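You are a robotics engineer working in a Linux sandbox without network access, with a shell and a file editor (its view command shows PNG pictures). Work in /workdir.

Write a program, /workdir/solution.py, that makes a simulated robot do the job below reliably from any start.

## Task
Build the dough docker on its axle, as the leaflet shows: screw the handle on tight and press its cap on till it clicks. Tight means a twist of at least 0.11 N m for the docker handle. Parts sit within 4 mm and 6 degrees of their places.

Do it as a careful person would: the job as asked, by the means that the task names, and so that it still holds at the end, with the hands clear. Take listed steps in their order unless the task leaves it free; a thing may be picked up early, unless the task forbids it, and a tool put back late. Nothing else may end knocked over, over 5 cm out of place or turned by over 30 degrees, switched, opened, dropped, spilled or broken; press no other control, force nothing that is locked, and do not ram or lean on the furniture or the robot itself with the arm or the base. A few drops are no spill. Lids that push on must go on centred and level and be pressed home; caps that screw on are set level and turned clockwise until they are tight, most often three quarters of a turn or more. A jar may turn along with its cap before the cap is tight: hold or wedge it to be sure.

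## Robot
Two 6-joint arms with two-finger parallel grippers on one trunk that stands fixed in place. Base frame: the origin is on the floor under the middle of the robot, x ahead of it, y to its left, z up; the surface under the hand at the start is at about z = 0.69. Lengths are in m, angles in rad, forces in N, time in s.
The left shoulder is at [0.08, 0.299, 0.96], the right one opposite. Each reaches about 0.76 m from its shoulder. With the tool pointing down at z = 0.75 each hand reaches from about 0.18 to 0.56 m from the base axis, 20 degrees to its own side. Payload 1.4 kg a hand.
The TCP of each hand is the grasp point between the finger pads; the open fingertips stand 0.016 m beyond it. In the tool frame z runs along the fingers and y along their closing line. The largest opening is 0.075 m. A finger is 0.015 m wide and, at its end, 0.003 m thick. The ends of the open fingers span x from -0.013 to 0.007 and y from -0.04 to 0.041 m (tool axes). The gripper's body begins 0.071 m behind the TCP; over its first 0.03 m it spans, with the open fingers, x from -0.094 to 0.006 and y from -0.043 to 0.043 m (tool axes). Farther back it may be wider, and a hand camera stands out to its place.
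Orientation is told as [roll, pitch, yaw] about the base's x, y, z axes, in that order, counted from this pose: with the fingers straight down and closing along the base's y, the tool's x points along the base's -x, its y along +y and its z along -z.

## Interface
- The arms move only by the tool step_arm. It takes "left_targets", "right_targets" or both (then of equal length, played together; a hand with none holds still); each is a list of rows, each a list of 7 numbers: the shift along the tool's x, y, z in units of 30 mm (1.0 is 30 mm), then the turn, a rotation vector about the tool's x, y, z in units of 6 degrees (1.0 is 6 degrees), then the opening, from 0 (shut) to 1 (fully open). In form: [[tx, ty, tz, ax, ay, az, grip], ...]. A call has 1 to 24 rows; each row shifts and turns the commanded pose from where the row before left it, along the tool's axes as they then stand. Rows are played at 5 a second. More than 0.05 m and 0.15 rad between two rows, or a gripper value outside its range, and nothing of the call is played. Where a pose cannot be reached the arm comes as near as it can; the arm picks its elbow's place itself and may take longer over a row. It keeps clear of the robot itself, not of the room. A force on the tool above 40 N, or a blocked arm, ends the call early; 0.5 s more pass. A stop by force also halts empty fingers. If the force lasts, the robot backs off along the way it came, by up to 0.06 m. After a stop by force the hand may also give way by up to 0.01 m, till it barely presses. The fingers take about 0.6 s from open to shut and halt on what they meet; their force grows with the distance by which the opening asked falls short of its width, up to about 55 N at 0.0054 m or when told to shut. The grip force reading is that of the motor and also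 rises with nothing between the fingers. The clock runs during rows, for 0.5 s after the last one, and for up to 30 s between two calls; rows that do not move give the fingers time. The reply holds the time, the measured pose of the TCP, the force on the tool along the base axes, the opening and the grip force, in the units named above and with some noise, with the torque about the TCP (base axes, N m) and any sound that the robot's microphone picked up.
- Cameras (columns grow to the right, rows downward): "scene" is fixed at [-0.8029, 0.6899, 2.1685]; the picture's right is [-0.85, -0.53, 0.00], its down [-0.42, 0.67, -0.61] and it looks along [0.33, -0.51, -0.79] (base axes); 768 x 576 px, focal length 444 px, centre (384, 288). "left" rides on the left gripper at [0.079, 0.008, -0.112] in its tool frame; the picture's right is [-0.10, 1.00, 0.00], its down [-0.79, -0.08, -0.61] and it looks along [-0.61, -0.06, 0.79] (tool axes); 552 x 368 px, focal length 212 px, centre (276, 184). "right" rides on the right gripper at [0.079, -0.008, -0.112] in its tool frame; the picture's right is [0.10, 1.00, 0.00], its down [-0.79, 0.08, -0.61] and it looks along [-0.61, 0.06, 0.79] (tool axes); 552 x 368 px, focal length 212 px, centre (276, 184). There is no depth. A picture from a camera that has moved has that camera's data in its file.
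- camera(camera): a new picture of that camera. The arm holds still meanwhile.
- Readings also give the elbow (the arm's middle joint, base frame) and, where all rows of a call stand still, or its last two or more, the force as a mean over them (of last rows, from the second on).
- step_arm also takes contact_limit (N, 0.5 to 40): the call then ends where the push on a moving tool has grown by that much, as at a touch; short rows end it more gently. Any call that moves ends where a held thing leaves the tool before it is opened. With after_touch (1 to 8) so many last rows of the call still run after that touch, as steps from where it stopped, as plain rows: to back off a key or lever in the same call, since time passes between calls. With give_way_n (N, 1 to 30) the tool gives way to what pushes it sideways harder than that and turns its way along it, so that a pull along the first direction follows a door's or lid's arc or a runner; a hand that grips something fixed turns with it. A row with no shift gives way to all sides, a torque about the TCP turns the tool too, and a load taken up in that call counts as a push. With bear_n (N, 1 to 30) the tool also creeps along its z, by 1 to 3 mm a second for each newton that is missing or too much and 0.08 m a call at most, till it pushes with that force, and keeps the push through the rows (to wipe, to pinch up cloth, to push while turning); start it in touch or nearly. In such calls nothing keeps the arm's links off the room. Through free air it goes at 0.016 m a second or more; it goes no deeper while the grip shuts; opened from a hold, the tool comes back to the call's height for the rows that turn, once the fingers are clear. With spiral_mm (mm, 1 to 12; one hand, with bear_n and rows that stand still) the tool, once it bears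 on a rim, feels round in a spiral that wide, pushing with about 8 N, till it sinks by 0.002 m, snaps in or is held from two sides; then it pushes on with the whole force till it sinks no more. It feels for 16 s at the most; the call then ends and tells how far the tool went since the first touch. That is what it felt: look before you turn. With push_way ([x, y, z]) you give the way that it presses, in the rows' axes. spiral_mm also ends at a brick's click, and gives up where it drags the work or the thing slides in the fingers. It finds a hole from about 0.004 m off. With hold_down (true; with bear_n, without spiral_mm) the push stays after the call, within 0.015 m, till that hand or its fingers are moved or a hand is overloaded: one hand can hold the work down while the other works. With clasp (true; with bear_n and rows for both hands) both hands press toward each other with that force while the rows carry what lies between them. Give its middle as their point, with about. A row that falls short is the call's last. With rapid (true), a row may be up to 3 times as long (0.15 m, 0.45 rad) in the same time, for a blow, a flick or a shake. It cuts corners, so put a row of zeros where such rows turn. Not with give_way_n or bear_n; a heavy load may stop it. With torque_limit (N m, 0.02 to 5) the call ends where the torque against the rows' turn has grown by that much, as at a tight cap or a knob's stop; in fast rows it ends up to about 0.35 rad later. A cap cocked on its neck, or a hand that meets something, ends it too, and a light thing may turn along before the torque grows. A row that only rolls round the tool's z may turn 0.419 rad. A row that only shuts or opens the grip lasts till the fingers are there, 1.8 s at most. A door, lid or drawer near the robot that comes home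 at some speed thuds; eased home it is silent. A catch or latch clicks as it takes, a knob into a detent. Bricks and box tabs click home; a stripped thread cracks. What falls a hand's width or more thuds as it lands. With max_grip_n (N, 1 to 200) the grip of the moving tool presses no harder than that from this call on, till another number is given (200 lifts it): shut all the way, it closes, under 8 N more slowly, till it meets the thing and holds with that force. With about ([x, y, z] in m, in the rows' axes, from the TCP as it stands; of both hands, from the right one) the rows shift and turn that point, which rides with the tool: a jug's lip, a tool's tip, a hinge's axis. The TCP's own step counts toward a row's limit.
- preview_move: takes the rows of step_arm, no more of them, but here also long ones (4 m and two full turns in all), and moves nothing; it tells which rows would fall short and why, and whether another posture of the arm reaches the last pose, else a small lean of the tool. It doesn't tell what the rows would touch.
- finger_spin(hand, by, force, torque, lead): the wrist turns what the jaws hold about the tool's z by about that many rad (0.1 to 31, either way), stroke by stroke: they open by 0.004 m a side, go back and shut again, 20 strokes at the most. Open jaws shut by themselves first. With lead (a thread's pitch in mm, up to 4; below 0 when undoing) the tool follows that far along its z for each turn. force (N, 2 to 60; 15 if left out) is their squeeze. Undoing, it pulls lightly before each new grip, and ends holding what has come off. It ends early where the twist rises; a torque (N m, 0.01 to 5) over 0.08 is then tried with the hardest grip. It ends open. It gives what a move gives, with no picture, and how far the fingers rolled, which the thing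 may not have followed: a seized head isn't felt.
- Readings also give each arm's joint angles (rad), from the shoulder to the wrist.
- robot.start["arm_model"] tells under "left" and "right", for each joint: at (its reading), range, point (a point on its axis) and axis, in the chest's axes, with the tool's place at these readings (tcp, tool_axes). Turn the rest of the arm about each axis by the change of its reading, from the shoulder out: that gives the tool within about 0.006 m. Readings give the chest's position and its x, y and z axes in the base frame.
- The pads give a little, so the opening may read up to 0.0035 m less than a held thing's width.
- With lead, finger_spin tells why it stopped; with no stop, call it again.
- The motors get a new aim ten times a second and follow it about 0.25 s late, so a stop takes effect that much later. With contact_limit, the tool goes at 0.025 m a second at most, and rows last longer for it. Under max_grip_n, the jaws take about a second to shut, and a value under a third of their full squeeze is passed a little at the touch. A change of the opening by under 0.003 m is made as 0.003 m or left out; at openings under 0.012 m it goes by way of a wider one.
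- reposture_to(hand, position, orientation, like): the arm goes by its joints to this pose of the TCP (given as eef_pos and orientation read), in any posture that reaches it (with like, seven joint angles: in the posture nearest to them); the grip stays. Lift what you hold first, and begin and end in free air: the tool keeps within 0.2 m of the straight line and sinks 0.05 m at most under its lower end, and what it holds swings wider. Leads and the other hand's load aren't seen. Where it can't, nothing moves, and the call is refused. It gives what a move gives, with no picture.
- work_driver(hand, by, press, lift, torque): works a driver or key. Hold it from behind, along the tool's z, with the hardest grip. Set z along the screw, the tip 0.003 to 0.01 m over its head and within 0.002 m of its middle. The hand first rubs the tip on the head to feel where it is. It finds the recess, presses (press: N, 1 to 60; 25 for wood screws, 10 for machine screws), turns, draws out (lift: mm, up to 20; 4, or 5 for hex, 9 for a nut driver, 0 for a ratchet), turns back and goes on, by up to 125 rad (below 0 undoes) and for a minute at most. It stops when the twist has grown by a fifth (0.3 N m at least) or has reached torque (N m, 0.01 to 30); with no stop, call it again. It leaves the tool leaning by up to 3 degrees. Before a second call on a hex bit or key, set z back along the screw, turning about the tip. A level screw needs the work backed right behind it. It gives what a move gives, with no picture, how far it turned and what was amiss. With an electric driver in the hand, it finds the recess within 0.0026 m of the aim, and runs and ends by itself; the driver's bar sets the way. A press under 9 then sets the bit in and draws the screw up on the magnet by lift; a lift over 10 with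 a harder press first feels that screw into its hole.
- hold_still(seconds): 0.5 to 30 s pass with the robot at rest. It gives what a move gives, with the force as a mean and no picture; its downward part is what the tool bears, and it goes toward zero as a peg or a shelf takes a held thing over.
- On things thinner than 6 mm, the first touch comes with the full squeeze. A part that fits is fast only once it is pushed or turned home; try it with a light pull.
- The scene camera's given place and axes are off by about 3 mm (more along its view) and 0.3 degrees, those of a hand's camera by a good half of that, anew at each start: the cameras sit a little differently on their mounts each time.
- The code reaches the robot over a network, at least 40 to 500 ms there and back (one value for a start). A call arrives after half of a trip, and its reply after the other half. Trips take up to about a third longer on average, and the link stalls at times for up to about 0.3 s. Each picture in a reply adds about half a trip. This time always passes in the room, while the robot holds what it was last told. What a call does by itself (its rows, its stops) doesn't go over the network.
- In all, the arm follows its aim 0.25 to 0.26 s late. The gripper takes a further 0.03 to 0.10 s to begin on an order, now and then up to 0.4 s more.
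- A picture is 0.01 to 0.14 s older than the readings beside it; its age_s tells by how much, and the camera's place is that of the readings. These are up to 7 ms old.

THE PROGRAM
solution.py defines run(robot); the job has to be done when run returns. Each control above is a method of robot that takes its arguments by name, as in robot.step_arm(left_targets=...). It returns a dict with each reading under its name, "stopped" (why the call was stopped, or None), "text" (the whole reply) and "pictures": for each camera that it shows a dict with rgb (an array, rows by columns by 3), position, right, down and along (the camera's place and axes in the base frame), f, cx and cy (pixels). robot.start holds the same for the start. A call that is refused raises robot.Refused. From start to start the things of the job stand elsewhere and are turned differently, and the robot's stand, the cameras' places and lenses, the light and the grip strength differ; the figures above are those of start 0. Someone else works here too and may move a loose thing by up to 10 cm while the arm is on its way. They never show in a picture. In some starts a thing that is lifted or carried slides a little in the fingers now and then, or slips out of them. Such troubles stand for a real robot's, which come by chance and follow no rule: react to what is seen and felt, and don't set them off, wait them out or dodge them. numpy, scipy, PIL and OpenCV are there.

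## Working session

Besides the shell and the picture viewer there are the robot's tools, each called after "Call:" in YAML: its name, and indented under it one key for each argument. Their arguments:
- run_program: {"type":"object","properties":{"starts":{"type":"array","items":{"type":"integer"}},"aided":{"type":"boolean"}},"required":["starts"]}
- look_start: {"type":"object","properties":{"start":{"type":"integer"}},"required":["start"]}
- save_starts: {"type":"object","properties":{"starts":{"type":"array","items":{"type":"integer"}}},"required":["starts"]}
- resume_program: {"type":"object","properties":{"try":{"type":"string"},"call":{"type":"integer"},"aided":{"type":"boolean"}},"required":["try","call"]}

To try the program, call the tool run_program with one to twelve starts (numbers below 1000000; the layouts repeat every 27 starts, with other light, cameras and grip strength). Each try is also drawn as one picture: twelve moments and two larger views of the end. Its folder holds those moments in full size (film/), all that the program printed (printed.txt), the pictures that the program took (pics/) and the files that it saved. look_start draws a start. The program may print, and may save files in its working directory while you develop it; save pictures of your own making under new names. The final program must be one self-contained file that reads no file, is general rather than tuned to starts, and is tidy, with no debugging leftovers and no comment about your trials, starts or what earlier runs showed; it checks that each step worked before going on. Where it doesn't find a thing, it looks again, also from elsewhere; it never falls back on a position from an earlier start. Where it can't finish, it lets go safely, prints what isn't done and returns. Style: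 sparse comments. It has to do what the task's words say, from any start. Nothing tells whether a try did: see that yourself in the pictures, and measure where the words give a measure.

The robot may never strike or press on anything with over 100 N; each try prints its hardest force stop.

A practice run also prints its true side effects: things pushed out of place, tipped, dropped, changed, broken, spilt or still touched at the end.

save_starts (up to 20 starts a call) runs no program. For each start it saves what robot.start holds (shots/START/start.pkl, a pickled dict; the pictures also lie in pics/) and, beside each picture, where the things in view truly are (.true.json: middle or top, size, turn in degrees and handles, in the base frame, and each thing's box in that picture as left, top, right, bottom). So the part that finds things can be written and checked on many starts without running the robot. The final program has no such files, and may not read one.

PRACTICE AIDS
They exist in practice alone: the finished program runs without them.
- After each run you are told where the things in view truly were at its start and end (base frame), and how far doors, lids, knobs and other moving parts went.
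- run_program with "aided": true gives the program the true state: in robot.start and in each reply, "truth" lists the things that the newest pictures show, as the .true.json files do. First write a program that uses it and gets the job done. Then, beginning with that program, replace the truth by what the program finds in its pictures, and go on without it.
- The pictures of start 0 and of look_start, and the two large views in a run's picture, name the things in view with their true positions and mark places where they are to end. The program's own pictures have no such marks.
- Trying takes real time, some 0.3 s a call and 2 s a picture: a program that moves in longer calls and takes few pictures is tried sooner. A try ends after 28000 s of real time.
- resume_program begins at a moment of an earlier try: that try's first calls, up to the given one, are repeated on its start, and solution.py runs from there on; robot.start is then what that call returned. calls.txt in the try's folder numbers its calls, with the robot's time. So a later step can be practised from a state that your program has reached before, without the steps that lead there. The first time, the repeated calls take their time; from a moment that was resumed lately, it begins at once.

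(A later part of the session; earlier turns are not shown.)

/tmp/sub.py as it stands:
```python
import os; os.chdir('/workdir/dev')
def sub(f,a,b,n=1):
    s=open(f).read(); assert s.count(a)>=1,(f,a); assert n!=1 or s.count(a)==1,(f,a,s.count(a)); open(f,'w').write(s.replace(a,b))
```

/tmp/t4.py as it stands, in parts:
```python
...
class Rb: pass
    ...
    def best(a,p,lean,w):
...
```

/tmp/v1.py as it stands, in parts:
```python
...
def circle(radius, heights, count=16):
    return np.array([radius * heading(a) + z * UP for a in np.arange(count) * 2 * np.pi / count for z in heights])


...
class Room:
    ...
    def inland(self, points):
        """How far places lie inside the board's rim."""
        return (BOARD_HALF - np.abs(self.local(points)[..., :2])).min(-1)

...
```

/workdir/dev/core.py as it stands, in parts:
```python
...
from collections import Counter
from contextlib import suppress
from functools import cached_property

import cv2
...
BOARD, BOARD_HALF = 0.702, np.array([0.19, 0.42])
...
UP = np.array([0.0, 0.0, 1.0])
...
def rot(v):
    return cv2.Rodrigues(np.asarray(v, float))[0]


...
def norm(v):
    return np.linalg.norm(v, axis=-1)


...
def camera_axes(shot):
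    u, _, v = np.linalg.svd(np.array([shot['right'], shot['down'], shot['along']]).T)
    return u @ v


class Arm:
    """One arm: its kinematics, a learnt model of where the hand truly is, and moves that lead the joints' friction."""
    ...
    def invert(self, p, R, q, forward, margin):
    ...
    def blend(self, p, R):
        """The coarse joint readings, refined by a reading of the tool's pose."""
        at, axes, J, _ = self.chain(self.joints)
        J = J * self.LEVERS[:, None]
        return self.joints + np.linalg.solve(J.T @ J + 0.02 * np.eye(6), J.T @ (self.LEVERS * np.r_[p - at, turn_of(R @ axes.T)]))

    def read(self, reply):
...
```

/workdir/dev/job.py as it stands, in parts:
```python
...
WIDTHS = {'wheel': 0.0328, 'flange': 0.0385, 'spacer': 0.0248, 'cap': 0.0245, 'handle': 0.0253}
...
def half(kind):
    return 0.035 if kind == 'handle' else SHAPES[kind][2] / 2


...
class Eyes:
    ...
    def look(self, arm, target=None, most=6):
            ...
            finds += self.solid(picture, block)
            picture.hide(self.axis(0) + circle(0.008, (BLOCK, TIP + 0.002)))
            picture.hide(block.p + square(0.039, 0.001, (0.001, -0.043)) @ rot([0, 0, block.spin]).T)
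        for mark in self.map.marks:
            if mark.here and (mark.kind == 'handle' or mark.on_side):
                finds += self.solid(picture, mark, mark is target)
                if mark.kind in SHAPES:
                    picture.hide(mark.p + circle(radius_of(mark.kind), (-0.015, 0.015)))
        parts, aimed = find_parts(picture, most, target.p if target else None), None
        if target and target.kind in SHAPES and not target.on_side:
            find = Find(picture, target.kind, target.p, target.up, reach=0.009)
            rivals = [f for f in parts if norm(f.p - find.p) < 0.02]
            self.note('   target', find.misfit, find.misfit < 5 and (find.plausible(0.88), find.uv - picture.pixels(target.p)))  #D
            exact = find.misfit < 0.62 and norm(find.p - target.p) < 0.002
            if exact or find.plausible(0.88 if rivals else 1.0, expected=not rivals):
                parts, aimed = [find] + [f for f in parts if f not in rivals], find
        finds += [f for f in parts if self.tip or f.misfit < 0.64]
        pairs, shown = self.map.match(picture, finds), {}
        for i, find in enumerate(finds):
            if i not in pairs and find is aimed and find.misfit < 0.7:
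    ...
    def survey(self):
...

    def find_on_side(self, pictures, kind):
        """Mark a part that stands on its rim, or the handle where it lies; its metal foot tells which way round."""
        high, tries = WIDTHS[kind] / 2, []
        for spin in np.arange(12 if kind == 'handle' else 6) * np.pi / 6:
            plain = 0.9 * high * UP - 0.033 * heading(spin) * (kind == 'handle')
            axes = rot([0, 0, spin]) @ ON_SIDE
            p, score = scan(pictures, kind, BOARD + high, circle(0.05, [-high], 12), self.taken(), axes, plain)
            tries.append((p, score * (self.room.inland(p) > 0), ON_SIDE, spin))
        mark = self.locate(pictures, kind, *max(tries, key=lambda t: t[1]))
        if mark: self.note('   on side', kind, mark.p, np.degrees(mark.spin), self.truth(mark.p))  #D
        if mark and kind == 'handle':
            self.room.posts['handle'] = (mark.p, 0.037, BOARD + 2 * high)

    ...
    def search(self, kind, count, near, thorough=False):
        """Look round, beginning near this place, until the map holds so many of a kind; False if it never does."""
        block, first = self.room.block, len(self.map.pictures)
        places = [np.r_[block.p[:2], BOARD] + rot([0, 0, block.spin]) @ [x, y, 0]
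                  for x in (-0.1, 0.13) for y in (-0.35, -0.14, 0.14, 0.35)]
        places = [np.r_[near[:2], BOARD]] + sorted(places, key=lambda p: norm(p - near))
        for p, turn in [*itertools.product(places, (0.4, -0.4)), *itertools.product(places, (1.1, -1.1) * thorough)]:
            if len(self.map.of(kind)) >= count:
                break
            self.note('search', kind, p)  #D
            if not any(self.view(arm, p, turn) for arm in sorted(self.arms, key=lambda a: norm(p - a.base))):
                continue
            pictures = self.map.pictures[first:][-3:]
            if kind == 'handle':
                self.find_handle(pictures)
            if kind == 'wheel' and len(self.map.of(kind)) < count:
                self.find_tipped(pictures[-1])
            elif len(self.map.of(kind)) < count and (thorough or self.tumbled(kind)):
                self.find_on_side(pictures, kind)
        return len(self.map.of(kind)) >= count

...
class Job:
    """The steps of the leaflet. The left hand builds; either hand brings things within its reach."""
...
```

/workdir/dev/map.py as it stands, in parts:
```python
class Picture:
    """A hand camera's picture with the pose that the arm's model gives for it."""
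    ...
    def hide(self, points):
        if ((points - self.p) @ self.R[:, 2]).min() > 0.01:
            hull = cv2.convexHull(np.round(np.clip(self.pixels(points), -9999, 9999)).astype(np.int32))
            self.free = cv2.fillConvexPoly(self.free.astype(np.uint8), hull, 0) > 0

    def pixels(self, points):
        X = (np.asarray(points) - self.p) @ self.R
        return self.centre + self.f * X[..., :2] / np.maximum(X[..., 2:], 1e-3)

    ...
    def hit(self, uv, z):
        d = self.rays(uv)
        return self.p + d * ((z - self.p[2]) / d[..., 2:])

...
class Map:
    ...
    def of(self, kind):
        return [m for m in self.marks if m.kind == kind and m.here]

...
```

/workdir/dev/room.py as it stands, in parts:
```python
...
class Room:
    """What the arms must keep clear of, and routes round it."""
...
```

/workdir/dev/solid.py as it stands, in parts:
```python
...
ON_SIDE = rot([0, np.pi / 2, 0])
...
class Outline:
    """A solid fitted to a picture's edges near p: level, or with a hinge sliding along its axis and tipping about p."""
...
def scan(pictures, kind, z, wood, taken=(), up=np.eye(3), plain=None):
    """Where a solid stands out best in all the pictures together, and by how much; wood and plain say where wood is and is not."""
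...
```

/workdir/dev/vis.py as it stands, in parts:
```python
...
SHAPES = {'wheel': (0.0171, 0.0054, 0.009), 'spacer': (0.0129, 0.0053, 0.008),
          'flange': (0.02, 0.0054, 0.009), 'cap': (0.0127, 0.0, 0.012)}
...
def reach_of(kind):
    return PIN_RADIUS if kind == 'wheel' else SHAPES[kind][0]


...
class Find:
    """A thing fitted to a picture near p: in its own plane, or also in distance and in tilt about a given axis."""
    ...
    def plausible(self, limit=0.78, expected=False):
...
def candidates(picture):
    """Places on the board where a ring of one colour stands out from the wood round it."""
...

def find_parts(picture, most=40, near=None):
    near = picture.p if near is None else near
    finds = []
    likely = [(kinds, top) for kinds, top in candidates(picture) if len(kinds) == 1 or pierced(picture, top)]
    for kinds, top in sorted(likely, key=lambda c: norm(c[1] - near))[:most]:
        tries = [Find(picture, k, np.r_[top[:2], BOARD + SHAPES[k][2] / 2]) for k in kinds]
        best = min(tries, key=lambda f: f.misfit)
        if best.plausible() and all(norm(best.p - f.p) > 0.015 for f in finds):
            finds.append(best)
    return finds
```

View /tmp/v157.png

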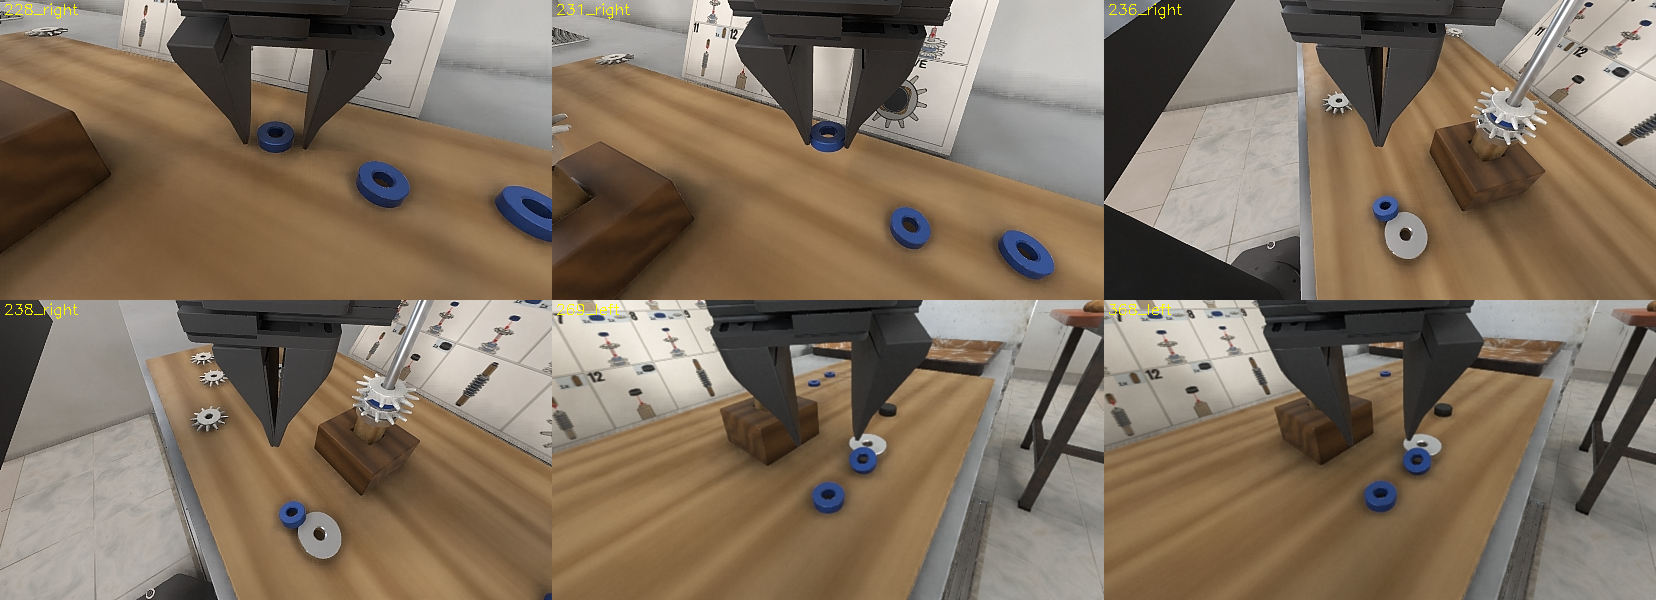

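```bash
cd /workdir; cat > /tmp/t88.py <<'EOF'
"""t88.py RUN START extra.py: survey of a final-build run offline with the present sources, then the extra."""
import sys,glob,json,pickle,numpy as np,cv2,os
np.set_printoptions(precision=4,suppress=True,linewidth=200)
run=glob.glob('/workdir/runs/'+sys.argv[1])[0]
start=pickle.load(open('/workdir/shots/%s/start.pkl'%sys.argv[2],'rb'))
os.chdir('/tmp')
src=''.join(open('/workdir/dev/'+f).read() for f in ('core.py','map.py','vis.py','solid.py','room.py','job.py'))
G={'__name__':'s'}; exec(src,G); globals().update({k:v for k,v in G.items() if not k.startswith('__') and k!='run'})
fs=sorted(glob.glob(run+'/pics/*.json'),key=lambda f:int(f.split('/')[-1].split('_')[0]))[3:]
class R: pass
r=R(); r.start=start; r.Refused=Exception
quiet=[True]
def note(*a):
    if not quiet[0]: print('   ',*[round(float(x),4) if isinstance(x,(float,np.floating)) else x for x in a])
r.note=note; r.truth_near=lambda p:''
job=Job(r); it=iter(fs); queue=[]
def load(arm,f):
    j=json.load(open(f)); assert arm.side in f
    shot={k:np.array(v) if isinstance(v,list) else v for k,v in j.items()}; shot['rgb']=cv2.imread(f[:-4]+'png')[...,::-1]
    Rr=camera_axes(shot)@arm.eye_axes.T; p=shot['position']-Rr@arm.eye
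    out=p-arm.base
    q,_=arm.invert(p,Rr,np.array([np.arctan2(out[1],out[0])*arm.axes[0,2],0.7,1.4,0.8,1.57,0]),arm.chain,0.0)
    arm.play=np.clip(arm.play+(q-arm.q)/0.003,-1,1); arm.q=q
    return Picture(shot,arm,q)
def shoot(arm): return load(arm,queue.pop() if queue else next(it))
def file(n):
    f=glob.glob(run+'/pics/%03d_*.json'%n)[0]; return job.arms['right' in f],f
Arm.shoot=shoot; Room.travel=lambda *a,**k:None; Room.park=lambda *a,**k:None
job.eyes.survey(); quiet[0]=False
exec(open(sys.argv[3]).read())
EOF
cat > /tmp/e1.py <<'EOF'
for m in job.map.marks: note('mark',m.kind,m.hits,m.p)
P=np.array([0.344,-0.023,0.706])
for n in (236,238,612,614,616,620,623,625,628,630,634,636,638,646,648,650,660,662,664,708,710,712,770,775,777):
    arm,f=file(n); arm.width=0.0; pic=load(arm,f)
    c=[(k,(t-P)[:2].round(3)) for k,t in candidates(pic) if norm(t-P)<0.05]
    f=Find(pic,'spacer',P,reach=0.012)
    print(n,c,'| direct',round(f.misfit,2),f.plausible(),(f.p-P)[:2].round(3),'| parts',[(x.kind,round(x.misfit,2)) for x in find_parts(pic) if norm(x.p-P)<0.05],
      '| outline flat %.2f'%Outline(pic,'spacer',f.p,np.eye(3),0.004).misfit,'side %.2f'%min(Outline(pic,'spacer',pic.hit(f.uv,BOARD+0.0124),ON_SIDE,0.008,s,True).misfit for s in (0,np.pi/2)))
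EOF
python3 /tmp/t88.py 049_start2029 2029 /tmp/e1.py
```

```text
    mark wheel 7 [0.3223 0.1525 0.7065]
    mark wheel 6 [0.2922 0.055  0.7066]
    mark flange 5 [0.3533 0.0223 0.7065]
    mark flange 8 [ 0.3525 -0.0583  0.7064]
    mark wheel 8 [0.4861 0.2126 0.7065]
    mark cap 7 [ 0.3753 -0.1563  0.7081]
    mark wheel 7 [0.5755 0.0636 0.7065]
    mark spacer 9 [ 0.4602 -0.137   0.706 ]
    mark spacer 8 [ 0.4778 -0.2057  0.706 ]
    mark spacer 7 [ 0.5693 -0.1258  0.706 ]
    mark spacer 7 [ 0.5588 -0.1965  0.706 ]
    mark spacer 6 [ 0.4922 -0.2766  0.706 ]
    mark wheel 2 [0.6486 0.3462 0.7065]
    mark wheel 3 [0.3694 0.2548 0.7065]
    mark wheel 2 [0.3781 0.3394 0.7065]
    mark spacer 7 [ 0.5734 -0.2673  0.706 ]
    mark block 10 [ 0.4585 -0.0139  0.7469]
    mark tip 0 [ 0.4585 -0.0139  0.919 ]
    mark handle 4 [ 0.5327 -0.344   0.737 ]
236 [(['spacer'], array([-0.003, -0.008])), (['wheel', 'flange'], array([ 0.009, -0.036]))] | direct 0.78 False [-0.002 -0.005] | parts [('flange', np.float32(0.54))] | outline flat 0.12 side 0.16
238 [(['spacer'], array([-0.003, -0.009])), (['wheel', 'flange'], array([ 0.009, -0.037]))] | direct 0.79 False [-0.002 -0.007] | parts [('flange', np.float32(0.53))] | outline flat 0.11 side 0.18
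612 [(['spacer'], array([ 0.001, -0.006])), (['wheel', 'flange'], array([ 0.011, -0.032]))] | direct 0.65 True [-0.001 -0.005] | parts [('spacer', np.float32(0.61)), ('flange', np.float32(0.56))] | outline flat 0.14 side 0.26
614 [(['spacer'], array([-0.003, -0.007]))] | direct 0.7 True [-0.003 -0.006] | parts [('spacer', np.float32(0.73))] | outline flat 0.08 side 0.15
616 [(['spacer'], array([-0.003, -0.008]))] | direct 0.77 True [-0.002 -0.011] | parts [('spacer', np.float32(0.76))] | outline flat 0.11 side 0.09
620 [(['spacer'], array([-0.002, -0.001])), (['wheel', 'flange'], array([ 0.008, -0.035]))] | direct 0.72 True [-0.001 -0.003] | parts [('spacer', np.float32(0.72)), ('flange', np.float32(0.51))] | outline flat 0.08 side 0.09
623 [(['spacer'], array([-0.002, -0.002])), (['wheel', 'flange'], array([ 0.01 , -0.034]))] | direct 0.69 True [-0.001 -0.003] | parts [('spacer', np.float32(0.69)), ('flange', np.float32(0.44))] | outline flat 0.08 side 0.10
625 [(['spacer'], array([-0.002,  0.   ]))] | direct 0.71 True [-0.002 -0.002] | parts [('spacer', np.float32(0.71))] | outline flat 0.08 side 0.14
628 [(['spacer'], array([-0.003, -0.   ])), (['wheel', 'flange'], array([ 0.009, -0.034]))] | direct 0.75 True [-0.001 -0.002] | parts [('spacer', np.float32(0.75)), ('flange', np.float32(0.52))] | outline flat 0.08 side 0.11
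630 [(['spacer'], array([-0.003,  0.002])), (['wheel', 'flange'], array([ 0.009, -0.036]))] | direct 0.77 True [-0.001 -0.001] | parts [('spacer', np.float32(0.77)), ('flange', np.float32(0.49))] | outline flat 0.08 side 0.11
634 [(['spacer'], array([-0.002,  0.   ])), (['wheel', 'flange'], array([ 0.01 , -0.038]))] | direct 0.73 True [-0.001 -0.003] | parts [('spacer', np.float32(0.73)), ('flange', np.float32(0.49))] | outline flat 0.08 side 0.10
636 [(['spacer'], array([-0.001,  0.001])), (['wheel', 'flange'], array([ 0.011, -0.033]))] | direct 0.71 True [ 0.    -0.001] | parts [('spacer', np.float32(0.71)), ('flange', np.float32(0.48))] | outline flat 0.08 side 0.15
638 [(['spacer'], array([-0.002, -0.   ]))] | direct 0.66 True [-0.002 -0.002] | parts [('spacer', np.float32(0.67))] | outline flat 0.08 side 0.12
646 [(['spacer'], array([-0.003,  0.001])), (['wheel', 'flange'], array([ 0.011, -0.039]))] | direct 0.76 True [-0.    -0.003] | parts [('spacer', np.float32(0.76)), ('flange', np.float32(0.5))] | outline flat 0.08 side 0.10
648 [(['spacer'], array([-0.003, -0.001])), (['wheel', 'flange'], array([ 0.007, -0.033]))] | direct 0.7 True [-0.002 -0.003] | parts [('spacer', np.float32(0.7)), ('flange', np.float32(0.52))] | outline flat 0.08 side 0.16
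650 [(['spacer'], array([-0.003, -0.001]))] | direct 0.65 True [-0.002 -0.002] | parts [('spacer', np.float32(0.66))] | outline flat 0.08 side 0.12
660 [(['spacer'], array([-0.004, -0.   ])), (['wheel', 'flange'], array([ 0.012, -0.036]))] | direct 0.71 True [-0.    -0.003] | parts [('spacer', np.float32(0.71)), ('flange', np.float32(0.44))] | outline flat 0.08 side 0.10
662 [(['spacer'], array([-0.004, -0.001])), (['wheel', 'flange'], array([ 0.008, -0.035]))] | direct 0.69 True [-0.001 -0.003] | parts [('spacer', np.float32(0.69)), ('flange', np.float32(0.49))] | outline flat 0.10 side 0.11
664 [(['spacer'], array([-0.002, -0.001])), (['wheel', 'flange'], array([ 0.008, -0.035]))] | direct 0.69 True [-0.003 -0.004] | parts [('spacer', np.float32(0.69)), ('flange', np.float32(0.48))] | outline flat 0.08 side 0.12
708 [(['spacer'], array([-0.004, -0.004])), (['wheel', 'flange'], array([ 0.008, -0.034]))] | direct 0.8 False [-0.003 -0.003] | parts [('flange', np.float32(0.63))] | outline flat 0.10 side 0.10
710 [(['spacer'], array([-0.003, -0.004])), (['wheel', 'flange'], array([ 0.007, -0.036]))] | direct 0.74 True [-0.002 -0.003] | parts [('flange', np.float32(0.54)), ('spacer', np.float32(0.74))] | outline flat 0.08 side 0.17
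712 [(['spacer'], array([-0.004, -0.004])), (['wheel', 'flange'], array([ 0.008, -0.036]))] | direct 0.82 False [-0.003 -0.004] | parts [('flange', np.float32(0.61))] | outline flat 0.09 side 0.18
770 [(['spacer'], array([-0.001,  0.002])), (['wheel', 'flange'], array([ 0.009, -0.032]))] | direct 0.78 False [-0.002 -0.001] | parts [('flange', np.float32(0.58))] | outline flat 0.08 side 0.13
775 [(['spacer'], array([-0.003, -0.006])), (['wheel', 'flange'], array([ 0.007, -0.036]))] | direct 0.73 True [-0.003 -0.004] | parts [('flange', np.float32(0.5)), ('spacer', np.float32(0.73))] | outline flat 0.09 side 0.15
777 [(['spacer'], array([-0.003, -0.005])), (['wheel', 'flange'], array([ 0.007, -0.037]))] | direct 0.8 False [-0.002 -0.004] | parts [('flange', np.float32(0.57))] | outline flat 0.08 side 0.17
```

```bash
cd /workdir; grep -H "on side" runs/*/notes.txt | cut -c1-200; cat > /tmp/e2.py <<'EOF'
import copy
P=np.array([0.344,-0.023,0.706]); F=min(job.map.of('flange'),key=lambda m:norm(m.p-P))
for n in (236,238,612,614,616,620,623,625,628,630,634,636,638,646,648,650,660,662,664,708,710,712,770,775,777):
    arm,f=file(n); arm.width=0.0; pic=load(arm,f); out=[]
    for margin in (0.001,0.002,0.003,0.005):
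        v=copy.copy(pic); v.edges=pic.edges; v.hide(F.p+circle(0.02+margin,(-0.0045-margin,0.0045+margin)))
        top=[t for k,t in candidates(pic) if norm(t-P)<0.02][0]
        f=Find(v,'spacer',np.r_[top[:2],0.706]); out.append('%.2f %s %s'%(f.misfit,int(f.plausible()),((f.p-P)[:2]*1e3).round(1)))
    print(n,' | '.join(out))
EOF
python3 /tmp/t88.py 049_start2029 2029 /tmp/e2.py
```

```text
runs/034_start3/notes.txt:[55]    on side handle [ 0.5516 -0.0156  0.7146] 264.5569 TRUE ring d=[-7.4 24.4  8.6] yaw -22.0 tilt 0
runs/034_start3/notes.txt:[59]    on side handle [ 0.5606 -0.0054  0.7146] 263.4598 TRUE ring d=[ 1.6 34.6  8.6] yaw -22.0 tilt 0
runs/034_start3/notes.txt:[63]    on side handle [ 0.5606 -0.0056  0.7146] 267.5859 TRUE ring d=[ 1.6 34.4  8.6] yaw -22.0 tilt 0
runs/034_start3/notes.txt:[67]    on side handle [ 0.5596 -0.0062  0.7146] 266.3719 TRUE ring d=[ 0.6 33.8  8.6] yaw -22.0 tilt 0
runs/034_start3/notes.txt:[71]    on side handle [ 0.5593 -0.0068  0.7146] 262.8173 TRUE ring d=[ 0.3 33.2  8.6] yaw -22.0 tilt 0
runs/034_start3/notes.txt:[81]    on side handle [0.5902 0.0453 0.7147] 40.9635 TRUE ring d=[21.2 15.3  8.7] yaw -56.0 tilt 0
runs/034_start3/notes.txt:[194]    on side spacer [ 0.4064 -0.0298  0.7144] 25.8074 TRUE ring d=[3.4 8.2 0.4] yaw 117.0 tilt 90
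runs/034_start3/notes.txt:[250]    on side flange [ 0.3846 -0.1233  0.7213] -34.4548 TRUE handle d=[-11.4  39.7   6.3] yaw -141.0 tilt 91
runs/034_start3/notes.txt:[258]    on side flange [0.3136 0.1551 0.7212] 116.7714 TRUE flange d=[2.6 7.1 0.2] yaw -165.0 tilt 90
runs/034_start5/notes.txt:[57]    on side handle [ 0.5339 -0.097   0.7146] 213.8762 TRUE ring d=[ 9.9 13.   8.6] yaw 12.0 tilt 0
runs/034_start5/notes.txt:[82]    on side handle [ 0.5042 -0.0185  0.7146] 83.264 TRUE ring d=[-4.8 21.5  8.6] yaw -22.0 tilt 0
runs/034_start5/notes.txt:[92]    on side handle [0.3677 0.0511 0.7147] 279.2446 TRUE ring d=[-5.3 23.1  8.7] yaw 30.0 tilt 0
runs/034_start5/notes.txt:[137]    on side handle [ 0.5233 -0.0412  0.7147] 329.1406 TRUE ring d=[14.3 -1.2  8.7] yaw -22.0 tilt 0
runs/034_start5/notes.txt:[247]    on side spacer [0.3134 0.4743 0.7144] 119.8181 TRUE ring d=[-7.6  5.3  0.4] yaw 29.0 tilt 90
runs/034_start5/notes.txt:[311]    on side flange [0.2707 0.4233 0.7212] 148.3857 TRUE flange d=[-3.3  6.3  0.2] yaw -122.0 tilt 90
runs/034_start7/notes.txt:[58]    on side handle [ 0.5882 -0.2198  0.7147] 175.7028 TRUE ring d=[14.2 -9.8  8.7] yaw 12.0 tilt 0
runs/034_start7/notes.txt:[62]    on side handle [ 0.4223 -0.0975  0.7146] 293.3337 TRUE handle d=[-1.7 -2.5 -0.4] yaw -156.0 tilt 91
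runs/034_start7/notes.txt:[239]    on side spacer [ 0.3875 -0.2586  0.7144] 87.4217 TRUE ring d=[-8.5 -2.6  0.4] yaw 178.0 tilt 90
runs/034_start7/notes.txt:[316]    on side flange [0.3233 0.3722 0.7213] 93.3332 TRUE flange d=[2.3 0.2 0.3] yaw -174.0 tilt 90
runs/037_start71/notes.txt:[781]    on side spacer [0.5433 0.1047 0.7144] 34.2199 TRUE ring d=[-0.7  1.7  0.4] yaw -55.0 tilt 90
236 0.69 1 [-2.3 -4.1] | 0.69 1 [-2.3 -4.1] | 0.69 1 [-2.3 -4.2] | 0.69 1 [-2.3 -4.4]
238 0.73 1 [-2.5 -6.5] | 0.72 1 [-2.5 -6.5] | 0.72 1 [-2.5 -6.5] | 0.71 1 [-2.5 -6.9]
612 0.53 1 [-0.7 -4.4] | 0.51 1 [-0.7 -4.4] | 0.48 1 [-0.7 -4.4] | 0.45 1 [-0.7 -4.3]
614 0.61 1 [ -2.2 -10.2] | 0.61 1 [ -2.3 -10.2] | 0.60 1 [ -2.3 -10.2] | 0.55 1 [ -2.3 -10.2]
616 0.66 1 [ -2.  -11.1] | 0.64 1 [ -2.  -11.1] | 0.61 1 [ -2.  -11.1] | 0.54 1 [ -2.  -11.1]
620 0.50 1 [-1.4 -3.1] | 0.48 1 [-1.4 -3.2] | 0.48 1 [-1.4 -3.2] | 0.47 1 [-1.3 -3.3]
623 0.45 1 [-0.8 -3.3] | 0.45 1 [-0.7 -3.4] | 0.45 1 [-0.7 -3.4] | 0.45 1 [-0.7 -3.3]
625 0.47 1 [-1.7 -2.1] | 0.48 1 [-1.7 -2.2] | 0.48 1 [-1.7 -2.2] | 0.48 1 [-1.7 -2.2]
628 0.51 1 [-1.1 -2. ] | 0.51 1 [-1.1 -2.1] | 0.51 1 [-1.1 -2.1] | 0.52 1 [-1.1 -2. ]
630 0.56 1 [-1.1 -1.5] | 0.57 1 [-1.1 -1.6] | 0.56 1 [-1.1 -1.6] | 0.56 1 [-1.  -1.6]
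634 0.49 1 [-1.4 -3.6] | 0.48 1 [-1.4 -3.6] | 0.47 1 [-1.4 -3.6] | 0.55 1 [-1.3 -3.7]
636 0.44 1 [ 0.2 -0.8] | 0.42 1 [ 0.2 -0.8] | 0.42 1 [ 0.2 -0.8] | 0.42 1 [ 0.2 -0.8]
638 0.48 1 [-2.  -2.2] | 0.47 1 [-2.  -2.3] | 0.47 1 [-2.  -2.2] | 0.47 1 [-1.9 -2.3]
646 0.51 1 [-0.1 -2.8] | 0.51 1 [-0.1 -2.8] | 0.50 1 [-0.  -2.8] | 0.50 1 [ 0.  -2.8]
648 0.44 1 [-1.8 -2.5] | 0.44 1 [-1.8 -2.5] | 0.44 1 [-1.8 -2.6] | 0.44 1 [-1.7 -2.6]
650 0.47 1 [-2.1 -2.3] | 0.48 1 [-2.1 -2.3] | 0.48 1 [-2.1 -2.3] | 0.48 1 [-2.  -2.3]
660 0.48 1 [-0.5 -2.5] | 0.48 1 [-0.5 -2.5] | 0.48 1 [-0.5 -2.6] | 0.49 1 [-0.4 -2.6]
662 0.46 1 [-1.5 -2.6] | 0.46 1 [-1.4 -2.6] | 0.46 1 [-1.4 -2.6] | 0.45 1 [-1.4 -2.7]
664 0.43 1 [-2.7 -3.6] | 0.44 1 [-2.7 -3.6] | 0.44 1 [-2.6 -3.6] | 0.43 1 [-2.6 -3.6]
708 0.63 1 [-3.2 -2.7] | 0.63 1 [-3.2 -2.7] | 0.64 1 [-3.1 -2.7] | 0.64 1 [-3.1 -2.8]
710 0.53 1 [-2.3 -3.4] | 0.53 1 [-2.3 -3.4] | 0.53 1 [-2.3 -3.4] | 0.53 1 [-2.3 -3.4]
712 0.58 1 [-2.5 -4. ] | 0.58 1 [-2.6 -4. ] | 0.58 1 [-2.6 -4. ] | 0.58 1 [-2.6 -4. ]
770 0.53 1 [-1.6 -1. ] | 0.53 1 [-1.6 -1. ] | 0.54 1 [-1.6 -1.1] | 0.55 1 [-1.5 -1. ]
775 0.51 1 [-3.3 -4.2] | 0.51 1 [-3.3 -4.2] | 0.50 1 [-3.2 -4.3] | 0.51 1 [-3.3 -4.3]
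777 0.55 1 [-1.9 -4.4] | 0.55 1 [-1.9 -4.4] | 0.55 1 [-1.9 -4.4] | 0.55 1 [-1.9 -4.4]
```

```bash
cd /workdir; cat > /tmp/t89.py <<'EOF'
import sys,glob,json,pickle,numpy as np,cv2,os
np.set_printoptions(precision=4,suppress=True,linewidth=200)
src=''.join(open('/workdir/dev/'+f).read() for f in ('core.py','map.py','vis.py','solid.py','room.py','job.py'))
G={'__name__':'s'}; exec(src,G); globals().update({k:v for k,v in G.items() if not k.startswith('__') and k!='run'})
class R: pass
Room.travel=lambda *a,**k:None; Room.park=lambda *a,**k:None
for run,cases in (('034_start3',[(194,'spacer'),(258,'flange')]),('034_start5',[(247,'spacer'),(311,'flange')]),('034_start7',[(239,'spacer'),(316,'flange')]),('037_start71',[(781,'spacer')])):
    log=pickle.load(open('/workdir/runs/'+run+'/log.pkl','rb'))
    cams=[i for i,l in enumerate(log) if l[0]=='camera']; it=iter(cams)
    r=R(); r.start=log[0][2]; r.Refused=Exception; r.note=lambda *a:None; r.truth_near=lambda p:''
    job=Job(r)
    def load(i):
        side=log[i][1]['camera']; arm=job.arms[side=='right']
        arm.read(log[i-1][2] if side+'_eef_pos' in log[i-1][2] else log[i-2][2]); shot=dict(log[i][2]['pictures'][side]); shot['rgb']=cv2.imdecode(shot['rgb'],1)
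        Rr=camera_axes(shot)@arm.eye_axes.T
        return Picture(shot,arm,arm.blend(shot['position']-Rr@arm.eye,Rr))
    Arm.shoot=lambda arm:load(next(it))
    job.eyes.survey(); e=job.eyes
    for n,kind in cases:
        ids=[i for i in cams if i<=n][-2:]; pics=[load(i) for i in ids]
        T=[t for t in log[ids[-1]][2]['truth'] if t['tilt']>60 and {'ring':'spacer'}.get(t['name'].split()[-1],t['name'].split()[-1])==kind]
        if not T: print(run,n,'no truth'); continue
        P=np.array(T[0]['centre']); taken=[(p,x) for p,x in e.taken() if norm((p-P)[:2])>0.04]
        high=WIDTHS[kind]/2; tries=[]
        for spin in np.arange(6)*np.pi/6:
            p,s=scan(pics,kind,BOARD+high,circle(0.05,[-high],12),taken,rot([0,0,spin])@ON_SIDE,0.9*high*UP); tries.append((s,p,spin))
        s,p,spin=max(tries,key=lambda t:t[0])
        pf,sf=scan(pics,kind,BOARD+half(kind),circle(0.05,[-half(kind)],12),taken)
        print(run,n,kind,'side %.3f'%s,(p-P)[:2].round(3),[round(float(Outline(c,kind,p,ON_SIDE,0.008,spin,True).misfit),2) for c in pics],
          'flat %.3f'%sf,(pf-P)[:2].round(3),[round(float(Outline(c,kind,c.hit(c.pixels(p),BOARD+half(kind)),np.eye(3),0.008).misfit),2) for c in pics],
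          'Find',[round(float(Find(c,kind,c.hit(c.pixels(p),BOARD+half(kind))).misfit),2) for c in pics])
EOF
python3 /tmp/t89.py &
cat > /tmp/e3.py <<'EOF'
P=np.array([0.344,-0.023,0.706]); e=job.eyes; kind='spacer'
for ids in ((236,238),(623,625),(636,638),(648,650),(662,664),(710,712),(726,729),(775,777),(874,876)):
    pics=[]
    for n in ids:
        arm,f=file(n); arm.width=0.0; pics.append(load(arm,f))
    taken=e.taken(); high=WIDTHS[kind]/2; tries=[]
    for spin in np.arange(6)*np.pi/6:
        p,s=scan(pics,kind,BOARD+high,circle(0.05,[-high],12),taken,rot([0,0,spin])@ON_SIDE,0.9*high*UP); tries.append((s,p,spin))
    s,p,spin=max(tries,key=lambda t:t[0])
    pf,sf=scan(pics,kind,BOARD+half(kind),circle(0.05,[-half(kind)],12),taken)
    print(ids,kind,'side %.3f'%s,(p-P)[:2].round(3),[round(float(Outline(c,kind,p,ON_SIDE,0.008,spin,True).misfit),2) for c in pics],
          'flat %.3f'%sf,(pf-P)[:2].round(3),[round(float(Outline(c,kind,c.hit(c.pixels(p),BOARD+half(kind)),np.eye(3),0.008).misfit),2) for c in pics])
EOF
python3 /tmp/t88.py 049_start2029 2029 /tmp/e3.py; wait; cat dev/x9.py dev/x10.py dev/x11.py
```

```text
(236, 238) spacer side 0.200 [-0.005 -0.007] [0.16, 0.18] flat 0.237 [-0.002 -0.007] [0.12, 0.11]
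(623, 625) spacer side 0.220 [-0.005  0.002] [0.1, 0.14] flat 0.251 [-0.002 -0.004] [0.08, 0.08]
(636, 638) spacer side 0.208 [-0.005  0.002] [0.15, 0.12] flat 0.251 [-0.002 -0.001] [0.08, 0.08]
(648, 650) spacer side 0.209 [-0.005  0.002] [0.16, 0.12] flat 0.253 [-0.002 -0.001] [0.08, 0.08]
(662, 664) spacer side 0.217 [-0.005  0.002] [0.12, 0.12] flat 0.238 [-0.002 -0.001] [0.11, 0.08]
(710, 712) spacer side 0.194 [-0.008 -0.007] [0.17, 0.18] flat 0.247 [-0.005 -0.004] [0.08, 0.09]
(726, 729) spacer side 0.208 [-0.005  0.002] [0.16, 0.13] flat 0.250 [-0.002 -0.004] [0.08, 0.08]
(775, 777) spacer side 0.198 [-0.005 -0.007] [0.15, 0.17] flat 0.245 [-0.002 -0.004] [0.09, 0.08]
(874, 876) spacer side 0.180 [-0.005 -0.004] [0.2, 0.15] flat 0.254 [-0.002 -0.004] [0.08, 0.09]
034_start3 194 spacer side 0.261 [-0.001  0.002] [0.07, 0.07] flat 0.244 [-0.085  0.065] [0.36, 0.29] Find [0.8, 0.76]
034_start3 258 flange side 0.077 [ 0.037 -0.079] [0.67, 0.38] flat 0.073 [0.001 0.035] [0.67, 0.2] Find [9.0, 0.37]
034_start5 247 spacer side 0.241 [-0.006  0.008] [0.1, 0.08] flat 0.122 [-0.003  0.011] [0.35, 0.47] Find [0.71, 0.74]
034_start5 311 flange side 0.143 [-0.007  0.009] [0.21, 0.29] flat 0.081 [ 0.188 -0.036] [0.6, 0.59] Find [0.75, 0.84]
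034_start7 239 spacer side 0.237 [-0.006 -0.005] [0.1, 0.09] flat 0.159 [-0.09   0.061] [0.34, 0.42] Find [0.76, 0.74]
034_start7 316 flange side 0.167 [ 0.    -0.003] [0.27, 0.18] flat 0.050 [0.003 0.003] [0.58, 0.62] Find [0.73, 0.63]


def run(robot):
    robot = Rec(robot)
    job = Job(robot); eyes = job.eyes
    try:
        job.attempt(eyes.survey)
        job.lost += [(kind, eyes.tip.p) for kind in job.due]; job.recount()
        job.room.posts['stack'] = (eyes.tip.p, PIN_RADIUS, 0.9)
        dice = np.random.default_rng(int(1e4 * abs(job.left.zero[0]) + 1e6 * abs(eyes.tip.p[0])))
        def upset(kind):
            gap, yaw, arm, mark = max(((*job.stance(a, m, 0.7), a, m) for a in job.arms for m in job.map.of(kind)), key=lambda t: t[0])
            job.pick(mark, arm, yaw, 0.7)
            held = arm.held
            held.axes = held.axes @ rot([0, -np.pi / 2, 0])
            if kind != 'handle': held.safe_lean = lambda: -0.72
            high = 0.05 if kind == 'handle' else radius_of(kind)
            for _ in range(6000):
                p = np.r_[job.room.block.p[:2] + dice.uniform(-1, 1, 2) * [0.15, 0.35], BOARD + high]
                yaw = bearing(arm, p) + dice.uniform(-1.9, 1.9)
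                if job.spare(kind, p[None])[0] < (0.045 if kind == 'handle' else 0.025): continue
                qs = [arm.solve(*held.carry(p + k * LIFT, yaw)) for k in (0, 1)]
                if all(arm.ease(q) > 0.008 and job.room.gaps(arm, q, but=['arm'])[0].min() > 0.012 for q in qs): break
            else:
                held.axes = held.axes @ rot([0, np.pi / 2, 0]); held.safe_lean = lambda: 0.68
                raise Trouble('no spot')
            job.room.park(job.arms[arm is job.left])
            job.room.travel(arm, arm.solve(*held.carry(p + LIFT, yaw)))
            arm.glide(*held.carry(p + (0.0 if kind == 'handle' else 0.01) * UP, yaw), step=0.006)
            if kind != 'handle':
                arm.sink(held.p, p[2] - 0.01)
            at = arm.place_of(held.p)
            arm.release(opening(kind)); job.rise(arm); arm.shoot()
            job.note('UPSET', kind, at, job.truth(at))
            arm.dropped.add(kind); job.lost.append((kind, at))
            for m in job.map.of(kind): m.kind = 'wheel'
            job.due[kind] = 1
        for kind in ('handle', 'cap', 'spacer', 'flange'):
            try:
                job.recover()
                others = job.map.of(kind)
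                upset(kind)
                for m in others: m.kind = kind
                job.due[kind] = len(job.map.of(kind)) + 1
                old = job.map.of(kind); of = job.map.of
                job.attempt(job.recount)
                job.map.of = lambda k: [m for m in of(k) if m not in old]
                job.due[kind] = 1
                job.attempt(job.fetch, kind)
                job.note('FETCHED', kind, job.left.held.lean(), job.truth(job.left.place_of(job.left.held.p)))
                job.recover()
            except Trouble as t:
                job.note('TROUBLE GAVE UP', t)
            job.map.__dict__.pop('of', None)
    except Exception:
        import traceback; robot.note(traceback.format_exc())
    robot.note('END'); robot.save(); print(' ' * 2500)


_follow = Arm.follow
_plan = {}
def follow(self, path, *a, **k):
    if not _plan:
        dice = _plan['dice'] = np.random.default_rng(int(1e4 * abs(self.zero[0]) + 1e4 * abs(self.zero[1])))
        _plan.update(handle=1, cap=1, spacer=1, flange=1)
    if self.held and not a and not k and len(path) > 6 and _plan.get(self.held.kind) and self.side == 'left' and self.pose()[0][2] < 0.85:
        _plan[self.held.kind] -= 1
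        n = int(_plan['dice'].uniform(0.1, 0.6) * len(path)) + 1
        _follow(self, path[:n], rest=0)
        self.robot.note('TROUBLE INJECT', self.held.kind, self.pose()[0])
        self.send([[0.0] * 6 + [(self.width + 0.008) / OPENING]] * 3 + [[0.0] * 7] * 6)
    return _follow(self, path, *a, **k)
Arm.follow = follow


_fit = Job.fit
def _short(self, kind, place, check):
    if len(self.todo) <= 16:
        raise Trouble('enough')
    _fit(self, kind, place, check)
Job.fit = _short
_mate = Job.mate
def _mate2(self, *a):
    self.mates = getattr(self, 'mates', 0) + 1
    if self.mates > 3:
        raise KeyError('enough')
    return _mate(self, *a)
Job.mate = _mate2Traceback (most recent call last):
  File "/tmp/t89.py", line 8, in <module>
    log=pickle.load(open('/workdir/runs/'+run+'/log.pkl','rb'))
                    ~~~~^^^^^^^^^^^^^^^^^^^^^^^^^^^^^^^^^^^^^^
FileNotFoundError: [Errno 2] No such file or directory: '/workdir/runs/037_start71/log.pkl'
```

```bash
cd /workdir/dev; cp job.py job_v12.py; cp vis.py vis_v12.py; cp core.py core_v12.py; PYTHONPATH=/tmp python3 - <<'EOF'
from sub import *
sub('core.py',"from contextlib import suppress\n","from contextlib import suppress\nfrom copy import copy\n")
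sub('vis.py',"""def find_parts(picture, most=40, near=None):
""","""def refit(picture, find, known):
    \"\"\"A poor fit once more, with the known parts close beside it masked.\"\"\"
    beside = [m for m in known if 0.02 < norm((m.p - find.p)[:2]) < reach_of(find.kind) + reach_of(m.kind) + 0.012]
    if find.misfit < 0.6 or not beside:
        return find
    view = copy(picture)
    for mark in beside:
        view.hide(mark.p + circle(reach_of(mark.kind) + 0.003, (-0.0075, 0.0075)))
    return min(find, Find(view, find.kind, find.p, find.up), key=lambda f: f.misfit)


def find_parts(picture, known, most, near=None):
""")
sub('vis.py',"""        best = min(tries, key=lambda f: f.misfit)
        if best.plausible()""","""        best = refit(picture, min(tries, key=lambda f: f.misfit), known)
        if best.plausible()""")
sub('job.py',"""        parts, aimed = find_parts(picture, most, target.p if target else None), None
        if target and target.kind in SHAPES and not target.on_side:
            find = Find(picture, target.kind, target.p, target.up, reach=0.009)
""","""        known = [m for m in self.map.marks if self.tip and m.here and m.kind in SHAPES and m is not target]
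        parts, aimed = find_parts(picture, known, most, target.p if target else None), None
        if target and target.kind in SHAPES and not target.on_side:
            find = refit(picture, Find(picture, target.kind, target.p, target.up, reach=0.009), known)
""")
sub('job.py','''    def find_on_side(self, pictures, kind):
        """Mark a part that stands on its rim, or the handle where it lies; its metal foot tells which way round."""
        high, tries = WIDTHS[kind] / 2, []
''','''    def find_fallen(self, pictures, kind):
        """Mark a part by its outline, flat or on its rim, or the handle where it lies; its metal foot tells which way round."""
        high, tries = WIDTHS[kind] / 2, []
        if kind != 'handle':
            p, score = scan(pictures, kind, BOARD + half(kind), circle(0.05, [-half(kind)], 12), self.taken(), plain=-0.001 * UP)
            tries.append((p, score * (self.room.inland(p) > 0)))
''')
sub('job.py',"self.find_on_side(pictures, kind)","self.find_fallen(pictures, kind)")
sub('job.py',"self.note('   on side', kind, mark.p,","self.note('   on side' if mark.on_side else '   on flat', kind, mark.p,")
EOF
grep -n "plain" solid.py job.py; grep -n "find_parts" *.py | grep -v _v | cut -c1-150
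```

```text
solid.py:95:def scan(pictures, kind, z, wood, taken=(), up=np.eye(3), plain=None):
solid.py:96:    """Where a solid stands out best in all the pictures together, and by how much; wood and plain say where wood is and is not."""
solid.py:113:        marked += shown if plain is None else shown * cv2.dilate(np.uint8(picture.warmth_at(places + plain) < 0.3), np.ones((3, 3)))
job.py:267:            p, score = scan(pictures, kind, BOARD + half(kind), circle(0.05, [-half(kind)], 12), self.taken(), plain=-0.001 * UP)
job.py:270:            plain = 0.9 * high * UP - 0.033 * heading(spin) * (kind == 'handle')
job.py:272:            p, score = scan(pictures, kind, BOARD + high, circle(0.05, [-high], 12), self.taken(), axes, plain)
harness.py:34:            F=[f for f in find_parts(p) if p.width>0.045 or norm(f.uv-p.pixels(p.tcp))>45]
job.py:124:        parts, aimed = find_parts(picture, known, most, target.p if target else None), None
vis.py:244:def find_parts(picture, known, most, near=None):
vis1.py:192:def find_parts(picture, most=40, near=None):
x1.py:19:        finds=find_parts(pic,most,near)
x1b.py:19:        finds=find_parts(pic,most,near)
```

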